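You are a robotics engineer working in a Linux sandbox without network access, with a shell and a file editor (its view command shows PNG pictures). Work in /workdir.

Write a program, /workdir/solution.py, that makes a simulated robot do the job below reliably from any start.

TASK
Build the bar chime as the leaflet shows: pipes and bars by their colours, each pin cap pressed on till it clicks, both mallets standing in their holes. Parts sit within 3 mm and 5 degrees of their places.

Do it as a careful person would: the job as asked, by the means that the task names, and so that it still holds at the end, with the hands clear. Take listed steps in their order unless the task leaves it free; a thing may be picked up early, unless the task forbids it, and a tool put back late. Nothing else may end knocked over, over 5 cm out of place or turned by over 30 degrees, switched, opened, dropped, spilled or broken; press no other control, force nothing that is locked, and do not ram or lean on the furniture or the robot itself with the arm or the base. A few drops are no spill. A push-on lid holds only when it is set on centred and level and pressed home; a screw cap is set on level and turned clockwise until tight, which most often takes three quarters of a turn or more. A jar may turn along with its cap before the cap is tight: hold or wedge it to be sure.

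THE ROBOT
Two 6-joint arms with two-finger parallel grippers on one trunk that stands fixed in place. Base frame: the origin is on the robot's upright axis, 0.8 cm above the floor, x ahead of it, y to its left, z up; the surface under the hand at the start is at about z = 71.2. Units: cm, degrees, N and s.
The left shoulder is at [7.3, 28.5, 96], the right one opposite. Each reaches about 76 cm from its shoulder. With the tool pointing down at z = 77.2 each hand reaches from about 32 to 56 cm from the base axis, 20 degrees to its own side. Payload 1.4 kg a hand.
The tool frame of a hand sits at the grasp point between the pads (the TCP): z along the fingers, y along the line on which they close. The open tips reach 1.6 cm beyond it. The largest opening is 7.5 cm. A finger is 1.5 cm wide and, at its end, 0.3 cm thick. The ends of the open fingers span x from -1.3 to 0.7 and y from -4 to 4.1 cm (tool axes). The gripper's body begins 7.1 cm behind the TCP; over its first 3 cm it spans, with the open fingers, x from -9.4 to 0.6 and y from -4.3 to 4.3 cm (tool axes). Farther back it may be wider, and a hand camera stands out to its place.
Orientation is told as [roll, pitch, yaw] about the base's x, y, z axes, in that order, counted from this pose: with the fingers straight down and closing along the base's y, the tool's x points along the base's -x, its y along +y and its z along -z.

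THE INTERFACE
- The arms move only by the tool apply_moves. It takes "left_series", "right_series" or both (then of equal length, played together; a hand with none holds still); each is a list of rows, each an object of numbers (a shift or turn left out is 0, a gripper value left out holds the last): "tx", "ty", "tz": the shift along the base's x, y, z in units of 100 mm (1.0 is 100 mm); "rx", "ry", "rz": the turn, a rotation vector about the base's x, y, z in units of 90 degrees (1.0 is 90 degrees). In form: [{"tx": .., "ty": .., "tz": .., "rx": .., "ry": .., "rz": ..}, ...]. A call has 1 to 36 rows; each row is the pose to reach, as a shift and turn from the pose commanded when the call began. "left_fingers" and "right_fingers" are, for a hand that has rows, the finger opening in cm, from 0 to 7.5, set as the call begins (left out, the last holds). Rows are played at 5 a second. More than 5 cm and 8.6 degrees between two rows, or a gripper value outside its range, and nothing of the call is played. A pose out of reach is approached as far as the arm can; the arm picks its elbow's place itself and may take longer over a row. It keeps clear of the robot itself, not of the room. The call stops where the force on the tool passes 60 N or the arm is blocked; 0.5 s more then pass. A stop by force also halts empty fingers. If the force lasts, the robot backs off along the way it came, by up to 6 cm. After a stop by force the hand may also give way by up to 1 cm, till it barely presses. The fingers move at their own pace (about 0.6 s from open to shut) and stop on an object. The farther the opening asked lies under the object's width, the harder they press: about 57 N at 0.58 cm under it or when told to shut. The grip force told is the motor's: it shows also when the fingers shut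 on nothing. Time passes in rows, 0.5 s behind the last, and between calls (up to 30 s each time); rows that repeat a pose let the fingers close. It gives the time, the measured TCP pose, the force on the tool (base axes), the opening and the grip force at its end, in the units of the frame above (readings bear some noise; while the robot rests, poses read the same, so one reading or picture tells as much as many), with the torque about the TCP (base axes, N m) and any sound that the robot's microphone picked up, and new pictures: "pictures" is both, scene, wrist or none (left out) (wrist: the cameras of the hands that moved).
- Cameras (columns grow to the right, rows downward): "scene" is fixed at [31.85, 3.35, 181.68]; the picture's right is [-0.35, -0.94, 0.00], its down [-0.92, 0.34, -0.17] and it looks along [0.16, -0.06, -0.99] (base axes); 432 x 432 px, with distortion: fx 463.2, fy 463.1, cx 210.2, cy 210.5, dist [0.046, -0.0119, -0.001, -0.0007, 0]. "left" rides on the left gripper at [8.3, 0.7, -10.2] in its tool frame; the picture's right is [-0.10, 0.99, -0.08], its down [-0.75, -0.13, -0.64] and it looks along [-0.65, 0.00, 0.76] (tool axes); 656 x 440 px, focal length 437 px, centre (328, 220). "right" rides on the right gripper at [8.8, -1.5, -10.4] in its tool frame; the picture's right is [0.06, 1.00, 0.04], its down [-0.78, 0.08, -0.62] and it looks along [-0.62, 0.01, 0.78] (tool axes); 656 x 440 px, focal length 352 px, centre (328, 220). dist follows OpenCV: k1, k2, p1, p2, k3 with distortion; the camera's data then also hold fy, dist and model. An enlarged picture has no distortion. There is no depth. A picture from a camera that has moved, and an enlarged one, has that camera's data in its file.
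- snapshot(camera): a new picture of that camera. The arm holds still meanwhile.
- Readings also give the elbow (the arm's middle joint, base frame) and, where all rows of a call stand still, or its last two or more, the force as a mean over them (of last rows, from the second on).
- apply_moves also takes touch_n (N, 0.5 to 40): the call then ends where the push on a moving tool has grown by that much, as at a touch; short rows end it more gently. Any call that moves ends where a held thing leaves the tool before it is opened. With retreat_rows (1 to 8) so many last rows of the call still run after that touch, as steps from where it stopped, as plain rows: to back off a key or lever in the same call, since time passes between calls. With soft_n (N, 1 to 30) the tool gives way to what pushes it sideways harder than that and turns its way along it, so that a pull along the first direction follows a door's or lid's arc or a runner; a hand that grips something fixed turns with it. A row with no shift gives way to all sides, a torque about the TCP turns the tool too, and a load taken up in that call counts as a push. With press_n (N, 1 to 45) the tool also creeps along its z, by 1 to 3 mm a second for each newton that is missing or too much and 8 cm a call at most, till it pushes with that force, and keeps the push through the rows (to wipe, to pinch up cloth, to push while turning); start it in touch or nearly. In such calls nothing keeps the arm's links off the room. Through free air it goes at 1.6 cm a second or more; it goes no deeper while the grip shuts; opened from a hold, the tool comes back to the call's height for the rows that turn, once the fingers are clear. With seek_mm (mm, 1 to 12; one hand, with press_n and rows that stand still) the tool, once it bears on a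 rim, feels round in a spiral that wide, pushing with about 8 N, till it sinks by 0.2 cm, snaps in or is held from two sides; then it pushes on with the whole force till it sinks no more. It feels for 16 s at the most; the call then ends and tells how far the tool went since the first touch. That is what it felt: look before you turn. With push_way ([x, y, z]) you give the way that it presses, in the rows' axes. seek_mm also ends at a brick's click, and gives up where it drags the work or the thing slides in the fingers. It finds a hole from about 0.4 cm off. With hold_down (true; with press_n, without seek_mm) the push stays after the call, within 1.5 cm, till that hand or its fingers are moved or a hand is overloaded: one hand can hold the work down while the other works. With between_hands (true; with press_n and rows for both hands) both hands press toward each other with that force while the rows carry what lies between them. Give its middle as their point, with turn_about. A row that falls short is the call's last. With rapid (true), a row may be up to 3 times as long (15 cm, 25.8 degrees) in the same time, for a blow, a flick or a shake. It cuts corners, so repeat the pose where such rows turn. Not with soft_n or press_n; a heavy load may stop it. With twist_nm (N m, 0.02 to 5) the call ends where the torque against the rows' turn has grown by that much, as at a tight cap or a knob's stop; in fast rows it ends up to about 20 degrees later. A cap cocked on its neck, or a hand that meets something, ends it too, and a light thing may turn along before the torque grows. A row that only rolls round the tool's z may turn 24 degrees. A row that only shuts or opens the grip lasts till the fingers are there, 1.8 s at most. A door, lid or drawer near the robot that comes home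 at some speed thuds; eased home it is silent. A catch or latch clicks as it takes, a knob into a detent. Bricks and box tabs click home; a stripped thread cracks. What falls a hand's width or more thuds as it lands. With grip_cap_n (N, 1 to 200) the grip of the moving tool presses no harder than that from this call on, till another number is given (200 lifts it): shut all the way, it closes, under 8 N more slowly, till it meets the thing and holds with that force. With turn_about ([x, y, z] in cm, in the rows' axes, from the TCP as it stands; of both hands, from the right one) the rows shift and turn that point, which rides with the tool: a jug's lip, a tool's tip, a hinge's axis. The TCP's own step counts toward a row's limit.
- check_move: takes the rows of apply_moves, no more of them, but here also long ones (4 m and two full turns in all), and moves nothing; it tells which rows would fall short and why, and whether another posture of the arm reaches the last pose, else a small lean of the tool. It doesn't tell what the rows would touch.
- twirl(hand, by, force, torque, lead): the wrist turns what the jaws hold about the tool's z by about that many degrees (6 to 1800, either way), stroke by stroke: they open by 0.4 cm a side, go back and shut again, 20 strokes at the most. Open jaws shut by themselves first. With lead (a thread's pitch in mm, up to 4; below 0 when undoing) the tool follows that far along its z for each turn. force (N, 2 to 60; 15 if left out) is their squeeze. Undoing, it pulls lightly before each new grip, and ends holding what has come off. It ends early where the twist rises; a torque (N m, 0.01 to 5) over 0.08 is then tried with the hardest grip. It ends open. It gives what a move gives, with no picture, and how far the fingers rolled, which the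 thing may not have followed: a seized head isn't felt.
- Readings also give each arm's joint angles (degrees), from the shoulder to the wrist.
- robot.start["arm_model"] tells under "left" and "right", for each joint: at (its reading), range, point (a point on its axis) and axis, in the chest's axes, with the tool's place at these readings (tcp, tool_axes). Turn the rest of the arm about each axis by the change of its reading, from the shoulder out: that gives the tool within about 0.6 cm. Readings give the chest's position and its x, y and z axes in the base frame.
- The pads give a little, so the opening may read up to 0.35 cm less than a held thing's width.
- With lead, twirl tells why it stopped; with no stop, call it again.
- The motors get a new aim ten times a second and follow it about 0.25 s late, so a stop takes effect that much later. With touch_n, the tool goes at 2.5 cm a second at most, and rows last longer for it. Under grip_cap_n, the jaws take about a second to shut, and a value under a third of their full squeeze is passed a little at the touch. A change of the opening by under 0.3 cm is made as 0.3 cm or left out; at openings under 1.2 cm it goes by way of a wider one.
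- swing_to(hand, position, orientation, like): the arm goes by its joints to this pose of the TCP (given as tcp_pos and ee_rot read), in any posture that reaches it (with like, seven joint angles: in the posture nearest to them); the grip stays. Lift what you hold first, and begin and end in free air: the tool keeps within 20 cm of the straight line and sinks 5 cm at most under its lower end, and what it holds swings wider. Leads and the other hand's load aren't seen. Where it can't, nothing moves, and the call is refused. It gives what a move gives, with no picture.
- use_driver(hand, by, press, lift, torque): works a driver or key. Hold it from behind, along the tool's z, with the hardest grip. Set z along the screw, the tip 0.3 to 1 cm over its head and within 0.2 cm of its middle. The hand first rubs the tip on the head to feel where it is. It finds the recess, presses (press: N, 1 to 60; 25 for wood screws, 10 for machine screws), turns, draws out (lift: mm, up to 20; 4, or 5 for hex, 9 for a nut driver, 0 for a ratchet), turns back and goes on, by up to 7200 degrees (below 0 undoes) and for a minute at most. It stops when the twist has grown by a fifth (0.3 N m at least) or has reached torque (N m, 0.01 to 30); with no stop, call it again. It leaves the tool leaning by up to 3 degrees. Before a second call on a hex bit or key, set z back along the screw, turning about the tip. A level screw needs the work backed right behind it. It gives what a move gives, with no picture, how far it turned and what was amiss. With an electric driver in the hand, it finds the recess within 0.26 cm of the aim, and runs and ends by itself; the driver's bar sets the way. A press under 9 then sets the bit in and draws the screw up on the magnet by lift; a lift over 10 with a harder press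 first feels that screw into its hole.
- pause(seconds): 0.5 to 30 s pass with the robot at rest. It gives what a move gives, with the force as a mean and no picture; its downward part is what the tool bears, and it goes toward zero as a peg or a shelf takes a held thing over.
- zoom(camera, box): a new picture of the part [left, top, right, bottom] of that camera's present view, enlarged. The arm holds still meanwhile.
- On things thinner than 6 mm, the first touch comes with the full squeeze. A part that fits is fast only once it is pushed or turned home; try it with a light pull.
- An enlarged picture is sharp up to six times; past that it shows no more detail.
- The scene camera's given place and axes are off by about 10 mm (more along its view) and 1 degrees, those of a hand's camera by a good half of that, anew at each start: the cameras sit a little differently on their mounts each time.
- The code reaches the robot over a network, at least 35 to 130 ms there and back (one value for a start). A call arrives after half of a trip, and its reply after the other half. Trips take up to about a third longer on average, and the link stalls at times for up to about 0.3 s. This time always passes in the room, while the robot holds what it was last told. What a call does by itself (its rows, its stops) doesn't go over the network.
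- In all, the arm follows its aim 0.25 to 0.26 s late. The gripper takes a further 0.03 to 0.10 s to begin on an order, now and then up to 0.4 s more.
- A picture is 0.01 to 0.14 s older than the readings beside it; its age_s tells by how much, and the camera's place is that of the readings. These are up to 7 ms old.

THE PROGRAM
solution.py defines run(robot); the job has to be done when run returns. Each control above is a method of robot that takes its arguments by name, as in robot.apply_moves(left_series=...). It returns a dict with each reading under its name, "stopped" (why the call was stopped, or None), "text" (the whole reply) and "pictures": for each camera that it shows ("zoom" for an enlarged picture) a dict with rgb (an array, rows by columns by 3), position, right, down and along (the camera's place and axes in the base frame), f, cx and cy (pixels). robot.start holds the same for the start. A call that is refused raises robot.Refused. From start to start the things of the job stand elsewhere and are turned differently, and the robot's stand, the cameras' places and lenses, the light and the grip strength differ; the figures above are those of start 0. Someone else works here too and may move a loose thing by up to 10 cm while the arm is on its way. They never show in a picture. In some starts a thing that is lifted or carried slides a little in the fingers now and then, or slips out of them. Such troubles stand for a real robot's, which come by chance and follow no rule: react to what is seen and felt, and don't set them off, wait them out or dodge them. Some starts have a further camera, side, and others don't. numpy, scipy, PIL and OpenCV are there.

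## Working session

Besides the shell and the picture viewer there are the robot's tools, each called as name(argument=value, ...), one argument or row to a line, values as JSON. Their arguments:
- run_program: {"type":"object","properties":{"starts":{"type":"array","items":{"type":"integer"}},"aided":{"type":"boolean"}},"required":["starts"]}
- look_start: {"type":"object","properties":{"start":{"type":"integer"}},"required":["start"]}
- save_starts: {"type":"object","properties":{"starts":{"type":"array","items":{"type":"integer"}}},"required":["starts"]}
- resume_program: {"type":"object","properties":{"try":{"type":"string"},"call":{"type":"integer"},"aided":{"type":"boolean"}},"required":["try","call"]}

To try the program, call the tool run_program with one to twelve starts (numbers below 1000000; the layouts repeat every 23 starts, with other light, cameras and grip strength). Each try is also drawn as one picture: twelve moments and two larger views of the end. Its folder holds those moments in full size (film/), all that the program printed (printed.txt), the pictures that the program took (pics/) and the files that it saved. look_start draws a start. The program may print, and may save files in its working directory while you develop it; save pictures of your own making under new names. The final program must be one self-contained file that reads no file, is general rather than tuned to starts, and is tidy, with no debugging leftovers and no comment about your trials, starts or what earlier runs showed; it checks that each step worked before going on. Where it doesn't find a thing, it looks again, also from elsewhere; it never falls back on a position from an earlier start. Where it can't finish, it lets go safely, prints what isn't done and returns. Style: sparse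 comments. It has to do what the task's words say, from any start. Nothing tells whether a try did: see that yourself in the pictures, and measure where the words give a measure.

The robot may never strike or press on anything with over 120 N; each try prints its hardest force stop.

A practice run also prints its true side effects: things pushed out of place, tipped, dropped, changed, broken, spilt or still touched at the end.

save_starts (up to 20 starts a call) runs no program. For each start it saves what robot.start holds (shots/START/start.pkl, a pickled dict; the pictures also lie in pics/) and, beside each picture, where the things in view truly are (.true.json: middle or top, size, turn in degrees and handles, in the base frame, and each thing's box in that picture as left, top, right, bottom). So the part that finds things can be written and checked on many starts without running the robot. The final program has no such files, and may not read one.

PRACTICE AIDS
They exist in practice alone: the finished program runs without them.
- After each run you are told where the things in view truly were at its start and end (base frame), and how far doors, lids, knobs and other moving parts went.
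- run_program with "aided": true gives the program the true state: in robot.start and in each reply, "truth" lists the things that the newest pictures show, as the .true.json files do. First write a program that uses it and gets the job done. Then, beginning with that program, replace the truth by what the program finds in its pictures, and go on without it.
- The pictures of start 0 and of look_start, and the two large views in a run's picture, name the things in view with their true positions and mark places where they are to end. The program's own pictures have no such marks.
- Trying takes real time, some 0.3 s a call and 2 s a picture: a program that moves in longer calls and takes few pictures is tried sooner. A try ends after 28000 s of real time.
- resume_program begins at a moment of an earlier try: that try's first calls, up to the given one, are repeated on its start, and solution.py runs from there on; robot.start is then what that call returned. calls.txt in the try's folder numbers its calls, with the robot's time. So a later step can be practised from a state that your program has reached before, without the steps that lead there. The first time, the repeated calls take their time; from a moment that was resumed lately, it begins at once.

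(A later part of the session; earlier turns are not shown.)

```bash
cd /workdir; ls; cat /tmp/p2a.txt; echo; cat /tmp/p2b.txt; awk 'length>120' src/*.py; wc -l src/*.py; cat build.sh; ps aux | grep python
```

```text
build.sh
dev
m.png
m1.png
m2.png
m3.png
ma.png
mb.png
pics
runs
shots
solution.py
src
start0
0 r52(0.9) l39(0.9) r45(1.0) r39(1.0) r39(0.9) r32(0.9) | l10s-2(0.9) l10s-2(0.9) l18s-2(0.9) l39s2(0.8) r32s-2(0.9) r25s-2(0.9) | r32(1.0) r25(0.9) r32(1.0) r25(0.9) l32(1.0) l18(0.9) | r50(0.6) l70(0.8) 1543 29
1 l39(0.8) r52(0.8) r45(0.9) r39(0.9) r32(0.9) r32(1.0) | l10s-2(1.0) l18s-2(1.0) l18s-2(0.9) l25s-2(0.8) r39s2(0.8) r25s-2(1.0) | l18(1.0) r25(0.9) l32(0.9) r25(0.9) l10(0.9) l0(0.8) | r50(0.7) l60(0.5) 1581 27
2 r0>l32(0.9) l39(0.9) r45(0.9) r39(0.9) r32(0.9) r25(0.9) | l25s-2(1.0) l25s-2(0.9) l25s-2(1.0) l32s-2(0.9) r32s-2(0.9) r25s-2(0.9) | l25(0.9) l39(1.0) l32(1.0) r18(0.9) l18(0.8) l18(0.8) | r40(0.7) l60(0.4) 1671 34
3 l52(0.9) l52(0.9) l25(1.0) l25(1.0) l39(0.8) l32(0.9) | l10s-2(1.0) l10s-2(1.0) l18s-2(0.9) l18s-2(0.8) l25s-2(0.8) l32s2(0.8) | l10(0.8) l25(0.9) l25(0.9) r32(1.0) l10(0.8) l10b(0.8) | r60(0.7) l50(0.5) 1560 51
4 l45(0.9) l32(0.9) r45(0.9) l39(0.9) r39(0.8) r32(0.9) | l10s2(0.8) l18s2(0.8) l18s-2(0.8) l18s-2(0.8) l32s-2(0.8) r32s-2(0.9) | r32(1.0) r25(0.9) r32(1.0) r25(0.9) r39(1.0) l0(0.9) | r50(0.6) l60(0.7) 1574 27
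5 r52(0.8) r52(0.9) r45(1.0) r39(0.9) r39(0.9) r32(0.9) | l10s-2(0.9) l10s-2(0.9) l18s-2(0.9) l25s-2(0.8) l39s-2(0.9) r32s-2(0.9) | r32(1.0) r25(0.9) r32(0.9) r25(0.9) l25(0.9) l18(0.9) | r50(0.5) l70(0.7) 1484 28
6 l10(0.9) l39(1.0) l18(0.9) l39(0.9) r60(0.8) l18(0.9) | l-12[7.0](0.7) l0s-2(0.8) l0s-3.5b[2.0](0.8) l0b[5.5](0.7) l0s-2(0.6) l10s-2(0.6) | l10(0.9) l32(0.9) l25(1.0) l39(0.9) l0(0.9) l0(0.9) | l60(0.8) l40(0.4) 1557 33
7 l39(0.8) l25(0.9) l-12(0.9) l25(0.9) l18(0.9) l18(0.9) | l10s2(0.9) l10s2(0.9) l10s2(0.9) l10s2(0.9) l10s-2(0.9) l18s2(0.9) | l0(0.9) l10(1.0) l0(0.8) l18(1.0) l0(0.9) l0(0.9) | l50(0.9) l40(0.9) 1536 34
8 l39(0.9) r52(0.9) l39(0.9) r39(0.9) l32(1.0) r32(1.0) | l10s-2(1.0) l18s-2(0.9) l18s-2(0.9) l25s-2(0.9) r32s-2(0.9) r25s-2(0.9) | l25(1.0) r25(1.0) r32(1.0) r25(1.0) l10(1.0) l0(0.8) | r50(0.6) l60(0.6) 1669 30
9 l45(0.9) l45(0.9) r52(0.8) l39(1.0) l18(0.9) l25(0.9) | l10s2(0.8) l10s-2(0.9) l10s-2(0.9) l10s-2(0.9) r39s-2(1.0) l25s-2(0.9) | l18(1.0) l32(1.0) l25(1.0) r25(1.0) l0(0.9) l0(0.9) | r50(0.7) l50(0.6) 1666 31
10 l32(0.9) l39(0.9) l32(1.0) r45(1.0) l25(0.9) l25(1.0) | l10s2(0.8) l10s-2(1.0) l10s-2(1.0) l10s-2(1.0) l18s-2(0.9) r32s-2(0.9) | l10(1.0) l25(0.9) l25(1.0) r25(1.0) l0(0.9) l0(0.8) | r50(0.7) l50(0.4) 1661 30
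11 l39(0.8) l60(1.0) r52(0.9) l25(1.0) l45(0.9) r45(0.9) | l0s2[0.5](0.9) l0s5.849767836191877[6.5](0.9) l10s2(0.8) l18s6.882169495310281[2.0](0.8) r39s-2(0.9) l25s-2(0.8) | l32(0.9) r32(0.9) r39(0.9) r32(0.9) l25(0.9) l10(1.0) | r60(0.6) l50(0.7) 1705 30

0 r60(0.8) l39(0.9) r45(1.0) r45(1.0) r39(0.9) r39(0.9) | l18s-2(0.9) l25s2(0.8) l25s-2(0.8) l39s2(0.8) r32s-2(0.9) r32s-2(0.9) | r39(1.0) r32(0.9) r32(0.9) r32(0.9) l32(0.9) l18(0.9) | r60(0.6) l90(0.8) 1478 27
1 l45(0.8) r60(0.8) r52(0.9) l39(1.0) r39(0.9) r32(1.0) | l18s-2(1.0) l18s-2(0.8) l25s-2(1.0) l25s-2(0.8) r39(0.7) r32s-2(1.0) | l25(1.0) r32(0.9) l32(0.9) r25(0.9) l10(0.9) l0(0.8) | r50(0.8) l60(0.5) 1670 30
2 r0>l32(0.9) l45(0.9) r45(0.9) r45(0.9) r39(0.9) r32(0.9) | l25s-2(1.0) l32s-2(0.9) l32s-2(1.0) l39s-2(1.0) r39s-2(0.9) r32s-2(0.9) | l25(0.9) l39(1.0) l32(0.9) r25(0.9) l25(0.8) l18(0.8) | r50(0.7) l70(0.4) 1629 34
3 l60(0.9) l52(0.9) l25(1.0) l32(1.0) r52(1.0) l32(1.0) | l18s-2(0.8) l18s-2(1.0) l18s-2(0.9) l25s-2(1.0) l25s-2(0.9) l39s2(0.8) | l18(0.8) l32(0.9) l25(0.9) r39(1.0) l10(0.8) l10b(0.8) | r60(0.7) l50(0.3) 1541 46
4 l52(0.9) l39(0.9) r45(0.9) l45(0.9) r39(0.9) r39(0.9) | l10s-2(0.9) l25s2(0.8) l18s-2(0.8) l32s2(0.8) l32s-2(0.8) r32s-2(0.9) | r39(1.0) r32(0.9) r32(0.9) r32(0.9) r39(1.0) l10(0.9) | r60(0.6) l70(0.5) 1506 25
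5 r60(0.8) r52(0.9) r45(1.0) r45(0.9) r39(0.9) r39(0.9) | l18s-2(0.9) l25s2(0.8) l25s-2(0.8) l39s2(0.8) l39s-2(0.9) r32s-2(0.9) | r39(1.0) r32(0.9) r32(0.9) r32(0.9) l32(0.9) l18(0.9) | r60(0.5) l80(0.7) 1475 30
6 l10(0.9) l45(1.0) l18(0.9) l39(0.9) r39>l10(0.9) l25(0.9) | l-12s-2[7.0](0.8) l0s-2(0.6) l0s-3.5b[2.0](0.8) l0b[5.5](0.7) l10s-2(0.6) l10s-2(0.6) | l18(0.9) l32(0.9) l25(1.0) l45(0.9) l0(0.9) l0(0.9) | l60(0.8) l50(0.4) 1549 27
7 l45(0.8) l25(0.9) l-12(0.9) l32(0.9) l18(0.9) l18(0.9) | l10s-2(0.9) l10s-2(0.9) l10s-2(0.9) l10s-2(0.9) l10s-2(0.9) l18s-2(0.9) | l0(0.8) l10(0.9) l10(0.8) l25(1.0) l0(0.9) l0(0.9) | l50(0.9) l40(0.9) 1532 36
8 l45(0.9) r52(0.9) l45(0.9) r45(0.9) l39(0.9) r32(1.0) | l18s-2(0.9) l18s-2(0.9) l25s-2(0.9) l32s-2(0.9) r39s-2(0.9) r32s-2(0.9) | l32(1.0) r32(1.0) r32(1.0) r25(1.0) l10(1.0) l10(0.9) | r60(0.6) l70(0.6) 1637 31
9 l52(0.9) l45(0.9) r52(0.8) l39(1.0) l25(0.9) l32(0.9) | l10s-2(0.8) l10s-2(0.9) l10s-2(0.9) l18s-2(0.9) r39s-2(1.0) l25s-2(0.9) | l18(1.0) l32(1.0) l32(1.0) r32(1.0) l10(0.9) l0(0.9) | r60(0.6) l50(0.6) 1589 32
10 l32(0.9) l45(0.9) l39(0.9) r45(0.9) l32(0.9) l32(1.0) | l10s-2(1.0) l10s-2(1.0) l18s-2(0.9) l18s-2(0.9) l25s-2(1.0) r39s-2(0.9) | l18(1.0) l32(0.9) l25(1.0) r32(1.0) l10(0.9) l0(1.0) | r60(0.7) l50(0.4) 1671 30
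11 l39(0.8) l60(1.0) r52(0.9) l32(1.0) l45(0.9) r45(0.9) | l0s2[0.5](0.9) l10s8.063284600290721[6.5](0.8) l10s2(0.8) l-25s6.882169495310281[2.0](0.8) r39s-3.5(0.8) l32s-2(0.8) | l39(0.9) r39(0.9) r39(0.9) r39(0.9) l25(0.9) l18(1.0) | r70(0.7) l60(0.7) 1667 29
   515 src/1_vis.py
   225 src/2_kit.py
   261 src/3_arm.py
   333 src/4_bench.py
   243 src/5_plan.py
   269 src/6_eyes.py
   252 src/7_job.py
  2098 total
#!/bin/sh
cd /workdir; cat src/*.py "$@" > solution.py
agent    17452  0.0  0.0   4320  2644 ?        S    08:15   0:00 grep python
```

```bash
cd /workdir; cat src/3_arm.py src/7_job.py
```

```text
# ---------------------------------------------------------------- the arms

DOWN = np.diag([-1.0, 1.0, -1.0])
SHOULDER, UPPER_ARM, FOREARM, WRIST, HAND = 2.0, 26.4, (24.5, 6.0), 7.4, (16.63, 4.4)
FOLDED = (-26, 109, 72, 90, 0)
SHAKE = np.array([0.6, 0.5, -1.0, 1.0, 1.0, 1.0])
GIVE = 32.8 / np.array([80, 80, 80, 11, 10, 10])  # (180 / pi)^2 / 100 over each joint's stiffness (N m / rad)
SAG = np.array([[0, 0.43, 0, 0, 0, 0], [0, 0.26, 0.45, 0, 0, 0], [0, 0.08, 0.15, 0.6, 0, 0]])
# How the biases (six joint zeros and a shift ahead) vary together: the fingertips stay about where they are read.
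BIASES = np.diag([0.4, 0.7, 0.8, 3.5, 2, 2, 0.4])
BIASES[1:4, 6], BIASES[4:6, 0] = (0.3, 0.34, 1.47), (0.84, -0.2)
# Sections of a finger: z, its front and back edge (x), its inner and outer face (y).
FINGER = np.array([(1.6, 0.68, -0.53, 0, 0.28), (-1.06, 0.685, -2.69, 0.047, 0.747),
                   (-5, 0.725, -6.56, 0.378, 2.365), (-7.1, 0.7, -9.4, 0.4, 3)])
TIP = np.array([0.55, 0, 1.6])


class Trouble(Exception):
    """A step did not work; the job looks at things again."""


def facing(yaw, tilt):
    """Tool axes with the fingers leaning by tilt from straight down towards the heading yaw."""
    return turn((0, 0, yaw)) @ turn((0, -tilt, 0)) @ DOWN


def trunk_solids():
    """The space that the robot keeps free round its base plate, mast and shoulders."""
    return [Box(0, 0, 37, 89, 77, 84.7, BLACK), Box(-2, 0, 16, 60, 84, 97, BLACK), Round(-4, 0, 4, 84, 160, BLACK),
            Box(4, 0, 28, 14, 135, 170, BLACK)] + [Round(6, y, 7, 84, 101, BLACK) for y in (-30, 30)]


def hand_solids(width):
    solids = [Box(-4.2, 0, 10.4, 9, -20, -7, BLACK, False)]
    for side in (1, -1):
        for piece in (FINGER[:2], FINGER[1:3]):
            corners = [[(front, inner, z), (front, outer, z), (back, inner, z), (back, inner + 0.3, z)]
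                       for z, front, back, inner, outer in piece]
            solids.append(Block((np.stack(corners, 1).reshape(8, 3) + [0, width / 2, 0]) * [1, side, 1], BLACK))
        solids.append(Box(-4, side * (width / 2 + 1.8), 10, 3.6, -8, -4.8, BLACK, False))
    return solids


def finger_spheres():
    spheres = []
    for z in (1.47, 1.1, 0.65, 0.1, -0.6, -1.4, -2.4, -3.7, -5.6):
        front, back, inner, outer = (np.interp(-z, -FINGER[:, 0], column) for column in FINGER.T[1:])
        r = (outer - inner) / 2
        count = int((front - back - 2 * r) / max(0.45, 2 * r)) + 2
        spheres += [(x, inner + r, z, r) for x in np.linspace(front - r, back + r, count)]
    return np.array(spheres)


FINGER_SPHERES = finger_spheres()
PALM_SPHERES = ([(x, y, -9, 2.7) for x in (-1.2, -4.4, -7.6) for y in (-3, 0, 3)]
                + [(-4.4, 0, -13, 4.5), (-4.4, 0, -17, 4.5)])


class Arm:
    """One arm. Poses are true ones, corrected for the bias of its readings, unless they are called read."""

    def __init__(self, robot, side):
        self.robot, self.side, self.sign = robot, side, 1 if side == "left" else -1
        model = robot.start["arm_model"][side]
        self.base = np.array([*model["point"][0][:2], model["point"][1][2]]) + robot.start["chest position"]
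        self.limits = np.delete(np.array(model["range"], float), 2, axis=0)
        self.bias, self.clicked = np.zeros(7), False
        self.note(robot.start)
        self.aim = self.read
        self.mount = inv(self.read) @ View(robot.start["pictures"][side]).told
        self.load, self.hold = None, None

    def note(self, reply):
        self.reply = reply
        axes = Rotation.from_euler("xyz", reply[self.side + "_ee_rot"], degrees=True).as_matrix() @ DOWN
        self.read = pose(reply[self.side + "_tcp_pos"], axes)
        self.width = reply[self.side + "_width"]
        self.clicked |= any(sound in str(reply.get("heard")) for sound in ("snap", "click"))

    def forward(self, q):
        """Tool poses for joint angles; any leading shape."""
        q = np.radians(np.asarray(q, float))
        heading, pitch = -self.sign * q[..., 0], q[..., 1] + q[..., 2] - np.pi / 2
        angles = np.stack([heading, pitch + q[..., 3], self.sign * (q[..., 4] - np.pi / 2)], -1).reshape(-1, 3)
        roll = np.c_[-self.sign * q[..., 5].ravel(), np.full(len(angles), np.pi / 2)]
        R = (Rotation.from_euler("ZYZ", angles) * Rotation.from_euler("XY", roll)).as_matrix()
        out = (SHOULDER + UPPER_ARM * np.sin(q[..., 1]) + FOREARM[0] * np.cos(pitch) + FOREARM[1] * np.sin(pitch)
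               + WRIST * np.cos(pitch + q[..., 3]))
        up = (UPPER_ARM * np.cos(q[..., 1]) - FOREARM[0] * np.sin(pitch) + FOREARM[1] * np.cos(pitch)
              - WRIST * np.sin(pitch + q[..., 3]))
        T = np.zeros(q.shape[:-1] + (4, 4))
        T[..., :3, :3], T[..., 3, 3] = R.reshape(q.shape[:-1] + (3, 3)), 1
        T[..., :3, 3] = (self.base + np.stack([out * np.cos(heading), out * np.sin(heading), up], -1)
                         + HAND[0] * T[..., :3, 2] + HAND[1] * T[..., :3, 0])
        return T

    def inverse(self, T):
        """Joint angles for tool poses; beyond the reach, those of the stretched arm."""
        x, z = T[..., :3, 0], T[..., :3, 2]
        w = T[..., :3, 3] - HAND[0] * z - HAND[1] * x - self.base
        ahead = unit(w * [1, 1, 0])
        pitch = np.arctan2(-z[..., 2], np.sum(z * ahead, -1))
        swing = np.arcsin(np.clip(np.sum(z * np.cross(UP, ahead), -1), -1, 1))
        out, up = np.sum(w * ahead, -1) - SHOULDER - WRIST * np.cos(pitch), w[..., 2] + WRIST * np.sin(pitch)
        a, b, d = UPPER_ARM, np.hypot(*FOREARM), np.hypot(out, up)
        lift = np.pi / 2 - np.arctan2(up, out) - np.arccos(np.clip((a * a + d * d - b * b) / (2 * a * d), -1, 1))
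        elbow = np.arccos(np.clip((d * d - a * a - b * b) / (2 * a * b), -1, 1)) + np.arctan2(*FOREARM[::-1])
        under = -(ahead * np.sin(pitch)[..., None] + UP * np.cos(pitch)[..., None])
        roll = np.arctan2(np.sum(np.cross(under, x) * z, -1), np.sum(under * x, -1))
        return np.degrees(np.stack([-self.sign * np.arctan2(w[..., 1], w[..., 0]), lift, elbow,
                                    pitch - lift - elbow + np.pi / 2, np.pi / 2 + self.sign * swing,
                                    -self.sign * roll], -1))

    def excess(self, q):
        """Degrees by which the joints stand beyond the readings q: by their zeros, their sag and a shift ahead."""
        sag = np.sin(np.radians(np.cumsum(q[..., 1:4], -1))) @ SAG
        ahead = 100 * (self.inverse(pose((self.bias[6] / 100, 0, 0)) @ self.forward(q)) - q)
        return self.bias[:6] + sag + ahead / np.maximum(np.abs(ahead).max(-1, keepdims=True) / 9, 1)

    def joints(self, T):
        """The readings at which the tool is truly at T."""
        q = true = self.inverse(T)
        for _ in range(4):
            q = true - self.excess(q)
        return q

    def leeway(self, T):
        """Degrees left to the nearest joint stop or to a nearly stretched elbow."""
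        q, (low, high) = np.array([self.joints(T), self.inverse(T)]), self.limits.T
        read, true = np.minimum(np.minimum(q - low, high - q).min(-1), (q[..., 2] - 30) / 3)
        return np.minimum(read, true + 2)

    def true(self, read):
        q = self.inverse(read)
        return self.forward(q + self.excess(q))

    @property
    def T(self):
        return self.true(self.read)

    def hand(self):
        return Body(hand_solids(self.width), self.T)

    def spheres(self, T, width, loaded=True):
        """Centres and radii of spheres that cover the arm, with its load, at the tool poses T."""
        finger = FINGER_SPHERES + [0, width / 2, 0, 0]
        local = [finger, finger * [1, -1, 1, 1], PALM_SPHERES,
                 np.linspace((1.5, 0, -10.5, 1.2), (*self.mount[:3, 3], 1.9), 4)]
        if loaded and self.load:
            local.append(np.c_[carry(self.hold, self.load.spheres[:, :3]), self.load.spheres[:, 3]])
        local = np.vstack(local)
        q = np.radians(self.inverse(T))[..., None]
        ahead = np.cos(q[..., 0, :]) * [1, 0, 0] - np.sin(q[..., 0, :]) * [0, self.sign, 0]
        lift, slant = q[..., 1, :], q[..., 1, :] + q[..., 2, :] - np.arctan2(*FOREARM[::-1])
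        elbow = self.base + SHOULDER * ahead + UPPER_ARM * (np.sin(lift) * ahead + np.cos(lift) * UP)
        wrist = elbow + np.hypot(*FOREARM) * (np.sin(slant) * ahead + np.cos(slant) * UP)
        knuckle = q[..., 1:4, :].sum(-2) - 0.55
        motor = wrist + 8.7 * (np.sin(knuckle) * ahead + np.cos(knuckle) * UP)
        centres = [T[..., None, :3, 3] + local[:, :3] @ T[..., :3, :3].swapaxes(-1, -2),
                   np.linspace(elbow, wrist, 6, axis=-2), motor[..., None, :]]
        return np.concatenate(centres, -2), np.r_[local[:, 3], [5.0] * 7]

    def play(self, reads, fingers=None, **options):
        """Plays poses as rows; gives the reason if a call was stopped."""
        if fingers is not None:
            options[self.side + "_fingers"] = float(np.clip(fingers, 0, 7.5))
        for first in range(0, len(reads), 36):
            batch = reads[first:first + 36]
            rows = [dict(zip(("tx", "ty", "tz", "rx", "ry", "rz"),
                             map(float, offset(T, self.aim) / [10, 10, 10, 90, 90, 90]))) for T in batch]
            self.note(self.robot.apply_moves(**{self.side + "_series": rows}, **options))
            self.aim = batch[-1]
            stopped = self.reply["stopped"] or "out of reach" in self.reply["text"] and "out of reach"
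            if stopped:
                self.take_aim()
                return stopped
        return None

    def take_aim(self):
        """Commands the present pose outright, for when the pose last commanded isn't known."""
        position, orientation, joints = (list(self.reply[f"{self.side}_{name}"])
                                         for name in ("tcp_pos", "ee_rot", "joint angles"))
        self.aim = self.read
        self.note(self.robot.swing_to(hand=self.side, position=position, orientation=orientation, like=joints))

    def rows(self, q, pace):
        """Read poses along a dense list of joint angles, at most pace (cm) apart, easing in and out."""
        T = self.forward(q)
        turned = Rotation.from_matrix(T[1:, :3, :3] @ T[:-1, :3, :3].transpose(0, 2, 1)).magnitude()
        shifted = np.linalg.norm(np.diff(T[:, :3, 3], axis=0), axis=1)
        along = np.r_[0, np.cumsum(np.maximum(shifted, np.degrees(turned) / 2.1) / pace + 1e-9)]
        n = int(along[-1]) + 3
        speeds = np.minimum(1, np.minimum(np.arange(1, n + 1), np.arange(n, 0, -1)) / 2.5)
        marks = np.cumsum(speeds) / speeds.sum() * along[-1]
        return list(self.forward(np.stack([np.interp(marks, along, column) for column in q.T], -1)))

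    def sweep(self, A, B, pace=3.5):
        """Rows from A to B with all joints turning evenly."""
        return self.rows(np.linspace(self.joints(A), self.joints(B), 30), pace)

    def line(self, A, B, pace=1.0):
        """Rows along the straight line from A to B."""
        return self.rows(self.joints(np.array([nudged(A, k * offset(B, A)) for k in np.linspace(0, 1, 12)])), pace)

    def shaken(self, T, size=1.0):
        """A fading shake about T, which lets the joints come to rest in the middle of their friction."""
        return list(self.forward([self.joints(T) + (-1) ** (k // 2) * (1 - (k // 2) / 6) * size * SHAKE
                                  for k in range(14)]))

    def run(self, rows, fingers=None, **options):
        """Plays rows that nothing should stop."""
        stopped = self.play(rows, fingers, **options)
        if not stopped and np.linalg.norm(offset(self.read, self.aim)[:3]) > 3:
            self.take_aim()
            stopped = "held back"
        if stopped:
            raise Trouble(f"{self.side} arm: {stopped}")

    def fingers(self, width, **options):
        self.run([self.aim] * 3, width, **options)

    def glide(self, T, pace=1.0):
        self.run(self.line(self.true(self.aim), T, pace))

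    def dip(self, T, start, end, point=(0, 0, 0)):
        """Settles at the height start over T and sinks slowly to end; gives how far point lagged after each."""
        above, lags = raised(T, start), []
        for rows in (self.line(self.true(self.aim), above, 0.7) + self.shaken(above),
                     self.line(above, raised(T, end), 0.3)):
            self.run(rows)
            lags.append(carry(self.read, point) - carry(self.aim, point))
        return lags

    def pushing(self, T, point, forces):
        """Joint angles at which the joints' springs push point straight down while the tool stays at T."""
        q = self.joints(T)
        sink = (self.forward(q) - self.forward(q + np.eye(6)))[:, 2] @ [*point, 1]
        low, high = self.limits.T
        return np.clip(q + np.outer(forces, sink * GIVE), low + [1, 1, 25, 1, 1, 1], high - self.excess(q).clip(1))

    def skid(self, T, point):
        """How far point skids sideways for each cm that the tool is sent below what it rests on."""
        shift = (self.forward(self.pushing(T, point, 1)[0]) - self.forward(self.joints(T))) @ [*point, 1]
        return np.clip(shift[:3] / shift[2], -1, 1) * [1, 1, 0]

    def press(self, T, point, forces):
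        """Pushes and eases off, with one force after the other till something clicks or the arm is stopped."""
        for force in forces:
            q = self.pushing(T, point, np.linspace(0, force, 36))
            rows = self.rows(q[:-3], force / 25) + list(self.forward(q[-3:])) + self.rows(q[::-1], 3.5)
            if self.clicked or self.play(rows):
                return

    def fold(self):
        """Draws the arm in over its own base."""
        above = raised(self.T, max(104 - self.T[2, 3], 0))
        above = above if self.leeway(above) > 0 else self.T
        folded = self.forward([min(self.inverse(above)[0], 30), *FOLDED])
        self.run(self.sweep(self.T, above) + self.sweep(above, folded))


# ---------------------------------------------------------------- the job

class Job(Eyes):
    def pick(self, move, part):
        """Takes the part up; gives False if it lies so differently that the grip has to be planned anew."""
        arm, opening = move.arm, part.width + 2 * SLACK
        self.reach(arm, raised(move.pick, RISE), opening)
        arm.fingers(opening)
        planned = part.spun_like(move.pick @ inv(move.grip))
        self.locate(arm, part)
        part.T = part.spun_like(planned)
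        if (np.abs(offset(part.T, planned)) > [1.5, 1.5, 1.1, 15, 15, 15]).any():
            return False
        T = part.T @ inv(planned) @ move.pick
        arm.dip(T, 2.4, -0.15)
        arm.fingers(0, grip_cap_n=200)
        if abs(arm.width - part.width) > 0.5:
            arm.fingers(opening)
            raise Trouble(f"the {part.name} is not in the fingers")
        hold = inv(arm.T) @ part.T
        arm.load, arm.hold = part, nudged(hold, np.r_[0, -hold[1, 3], 0, swing(hold[:3, 1], (0, 1, 0))])
        for shift in self.bench.lift_off(part):
            arm.glide(pose(shift) @ T)
        return True

    def gauge(self, arm):
        """The held part's pose in the tool's axes, with what the arm is off by here."""
        part = arm.load
        part.T = arm.T @ arm.hold
        if self.sight(arm, part, loose((0.3, 0.15, 0.3), (2, 4, 2), arm.T)) < 0.4:
            raise Trouble(f"the {part.name} is not to be seen in the fingers")
        return inv(arm.T) @ part.T

    def entered(self, part, seat):
        mouths = np.array(part.mouths())
        points = carry(seat, part.foot) + mouths[:, :1] * self.bench.T[:3, 0]
        shifts = carry(part.T @ inv(seat), points) - points
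        depth, beside = (0.62, 0.7) if isinstance(part, Mallet) else (0.25, 0.45)
        return (shifts[:, 2] < mouths[:, 1] - depth).all() and np.abs(shifts[:, :2]).max() < beside

    def insert(self, arm, seat):
        """Brings the held part into its hole or onto its pins; gives the tool's pose at the first touch."""
        part, point, lags = arm.load, self.bench.mouth(arm.load), []
        rim = raised(seat, part.entry)
        T = rim @ inv(arm.hold)
        self.reach(arm, raised(T, 2.6))
        part.T = raised(rim, 1.5)
        self.watch(arm, raised(T, -part.entry), point)
        observer = self.plan.other(arm) if self.watching else arm
        depth = unit((point - (observer.T @ observer.mount)[:3, 3]) * [1, 1, 0])  # the way that is seen least well
        skid, end = arm.skid(T, carry(arm.hold, part.foot)), float(part.mouths()[-1][1]) - part.entry - 0.95
        for trim in (0, 0, 0.15, 0, -0.15, 0.3, 0.1, -0.3, 0.4, -0.1, 0.2, -0.4, 0):
            lags += arm.dip(T, 2.6, 1.5, carry(arm.hold, part.foot))
            T = pose(trim * depth - 0.2 * skid - np.mean(lags, axis=0)) @ rim @ inv(self.gauge(arm))
            arm.dip(T, 1.2, end)
            self.gauge(arm)
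            if not self.entered(part, seat) and np.hypot(*(carry(part.T, part.foot) - point)[:2]) < 0.33:
                arm.glide(pose(-skid) @ raised(T, end - 0.4), 0.3)  # frees a part wedged against the far side
                self.gauge(arm)
            if arm.clicked or self.entered(part, seat):
                return T
        raise Trouble(f"the {part.name} doesn't go in")

    def let_go(self, arm, T):
        """Opens the fingers round the load, which then rests at T."""
        part, arm.load = arm.load, None
        part.T = T
        arm.fingers(part.width + 2 * SLACK)

    def release(self, arm, T):
        if arm.load:
            self.let_go(arm, T)
        arm.glide(raised(arm.T, RISE))

    def stand_up(self, arm, T, seat):
        """Lets a mallet go so that it stays upright in its loose hole, and rights it if it tips."""
        mallet, head = arm.load, self.gauge(arm)[:3, 3]
        T = middle = pose((seat[:3, 3] - carry(T, head)) * [1, 1, 0]) @ T
        for allowed in [0.17] * 7 + [0.21] * 3 + [0.25] * 2 + [np.inf]:
            arm.load = mallet
            arm.fingers(0, grip_cap_n=2)
            arm.run(arm.line(arm.true(arm.aim), T, 0.4) + arm.shaken(T, 0.5))
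            arm.fingers(0, grip_cap_n=200)
            arm.run(arm.rows(arm.pushing(T, head, np.linspace(0, 1, 12)), 0.3))
            arm.run([arm.aim] * 11, mallet.width + 0.2)
            self.let_go(arm, seat)
            self.sight(arm, mallet, mallet.play)
            if self.bench.off_seat(mallet)[0] < allowed:
                return
            tipped = (mallet.T - seat)[:3, 3] * [1, 1, 0]
            arm.glide(pose(tipped) @ middle, 0.4)
            T = pose(-0.15 * tipped) @ T

    def sits(self, arm, part):
        """Looks whether a part that was let go sits in its place."""
        share = self.sight(arm, part, part.play)
        beside, above, lean = self.bench.off_seat(part)
        part.done = share > 0.4 and max(beside, above) < 0.27 + 0.05 * max(len(self.plan.failed) - 3, 0) and lean < 4
        return part.done

    def inspect(self, part):
        """As sits, with both hands looking from the sides."""
        self.park(self.arms[0])
        for arm in self.arms:
            self.watch(arm, arm.T, self.bench.mouth(part) + UP * 4 * isinstance(part, Mallet))
        return self.sits(self.arms[1], part)

    def fit(self, move, part):
        """Puts the held part in its place."""
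        arm, seat = move.arm, raised(move.place @ inv(move.grip), -part.drop)
        arm.clicked = self.plan.other(arm).clicked = False
        home = raised(self.insert(arm, seat), part.drop - part.entry)
        arm.glide(home, 0.5)
        if isinstance(part, Cap):
            arm.press(home, arm.hold[:3, 3], [24])
        if isinstance(part, Mallet):
            self.stand_up(arm, home, seat)
        self.release(arm, seat)
        if isinstance(part, Cap):
            part.done = arm.clicked
        elif isinstance(part, Mallet):  # setting one may tip the other
            if not all(self.inspect(mallet) for mallet in [part] + [m for m in self.bench.mallets if m.done]):
                raise Trouble("a mallet doesn't stand upright")
        elif not self.sits(arm, part):
            raise Trouble(f"the {part.name} doesn't sit in its place")

    def push_home(self, cap):
        """Presses a cap that is too tight for the grip with the shut fingertips till it clicks."""
        cap.T, point = self.bench.T @ cap.seat, self.bench.mouth(cap)
        pushes = self.plan.pushes(carry(cap.T, cap.high * UP))[:2]
        arm, T = pushes[cap.pushed % len(pushes)]
        cap.pushed += 1
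        self.reach(arm, raised(T, RISE), 0)
        self.watch(arm, T, point)
        lags = arm.dip(T, 2.6, 1.5, TIP)
        if self.sight(arm, cap, loose(0.15, 1)) < 0.55 or not self.bench.on_pin(cap):
            self.bench.misses.append((cap.name, point))
            cap.T = None
            raise Trouble("the pin cap is not on its pin")
        T = pose(((arm.T @ arm.hold - cap.T)[:3, 3] - np.mean(lags, axis=0))) @ T
        arm.dip(T, 1.2, -0.2)
        arm.press(T, TIP, [38, 50, 60])
        arm.glide(raised(T, RISE))
        cap.done = any(hand.clicked for hand in self.arms) or cap.pushed > 2 and self.bench.off_seat(cap)[1] < 0.04

    def tip_over(self, bar):
        """Pushes a bar that has landed on its edge over onto its face."""
        arm, T, way = self.plan.stroke(bar)
        self.reach(arm, raised(T, RISE), 7.5)
        planned = bar.T
        self.locate(arm, bar)
        T = pose((bar.T - planned)[:3, 3]) @ T
        arm.fingers(0)
        arm.dip(pose(-way) @ T, 2.4, 0)
        for end in (T, raised(T, RISE)):
            arm.glide(pose(way) @ end, 0.5)
        bar.T = None

    def set_down(self, move):
        arm = move.arm
        T = move.place @ inv(move.grip) @ inv(arm.hold)
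        self.reach(arm, raised(T, 2.4))
        arm.dip(T, 1.8, -0.25)
        self.release(arm, move.target)

    def advance(self):
        """Carries the next part to its place, or a leg of the way."""
        part = self.bench.next_part()
        if self.bench.on_pin(part):
            self.push_home(part)
            return part.done
        if part.colour is not None and self.bench.at_seat(part, part.T[:3, 3]) and self.inspect(part):
            return True
        if isinstance(part, Bar) and part.T[2, 2] < 0.5:
            self.tip_over(part)
            return False
        move = self.plan.next_move(part)
        self.plan.failed.append(move)
        if self.pick(move, part):
            if move.target is None:
                self.fit(move, part)
            else:
                self.set_down(move)
        self.plan.failed.pop()
        return part.done

    def free_hands(self):
        for arm in self.arms:
            if arm.load:
                arm.play([arm.aim] * 3)
                if arm.width > 0.45:
                    self.set_down(self.plan.way_down(arm))
                arm.load = None

    def set_up(self):
        for arm in self.arms:
            arm.fold()
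        self.find_bench()
        self.calibrate()

    def place_next(self, look_first):
        """Fits one more part, looking at things afresh whenever a step fails."""
        self.plan.failed = []
        for _ in range(15):
            try:
                if look_first or self.bench.next_part().T is None:
                    self.free_hands()
                    self.survey()
                look_first = False
                if self.advance():
                    return
            except self.setbacks as trouble:
                print(f"Looking again: {trouble}.")
                look_first = True
        raise Trouble(f"the {self.bench.next_part().name} can't be fitted")

    def build(self):
        bench = self.bench
        for kind in (bench.pipes, bench.bars, bench.caps, bench.mallets):
            for k in range(sum(not part.done for part in kind)):
                self.place_next(look_first=k == 0)

    def finish(self):
        """Lets go of whatever is held, on the mat or else on what lies under it, and draws the hands back."""
        with suppress(*self.setbacks):
            self.free_hands()
        for arm in self.arms:
            if arm.load:
                with suppress(*self.setbacks):
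                    arm.play(arm.line(arm.T, raised(arm.T, self.bench.mat_z - arm.T[2, 3])), touch_n=8)
                    self.release(arm, arm.T @ arm.hold)
        if self.plan:
            self.park_both()


def run(robot):
    job = Job(robot)
    try:
        try:
            job.set_up()
        except job.setbacks as trouble:
            print(f"Looking again: {trouble}.")
            job.finish()
            job.set_up()
        job.build()
    except job.setbacks as trouble:
        print(f"Stopped: {trouble}.")
    job.finish()
    left = [part.name for part in job.bench.parts if not part.done] if job.bench else ["all parts"]
    print("Not in place: " + ", ".join(left) + "." if left else "The bar chime is built.")
```

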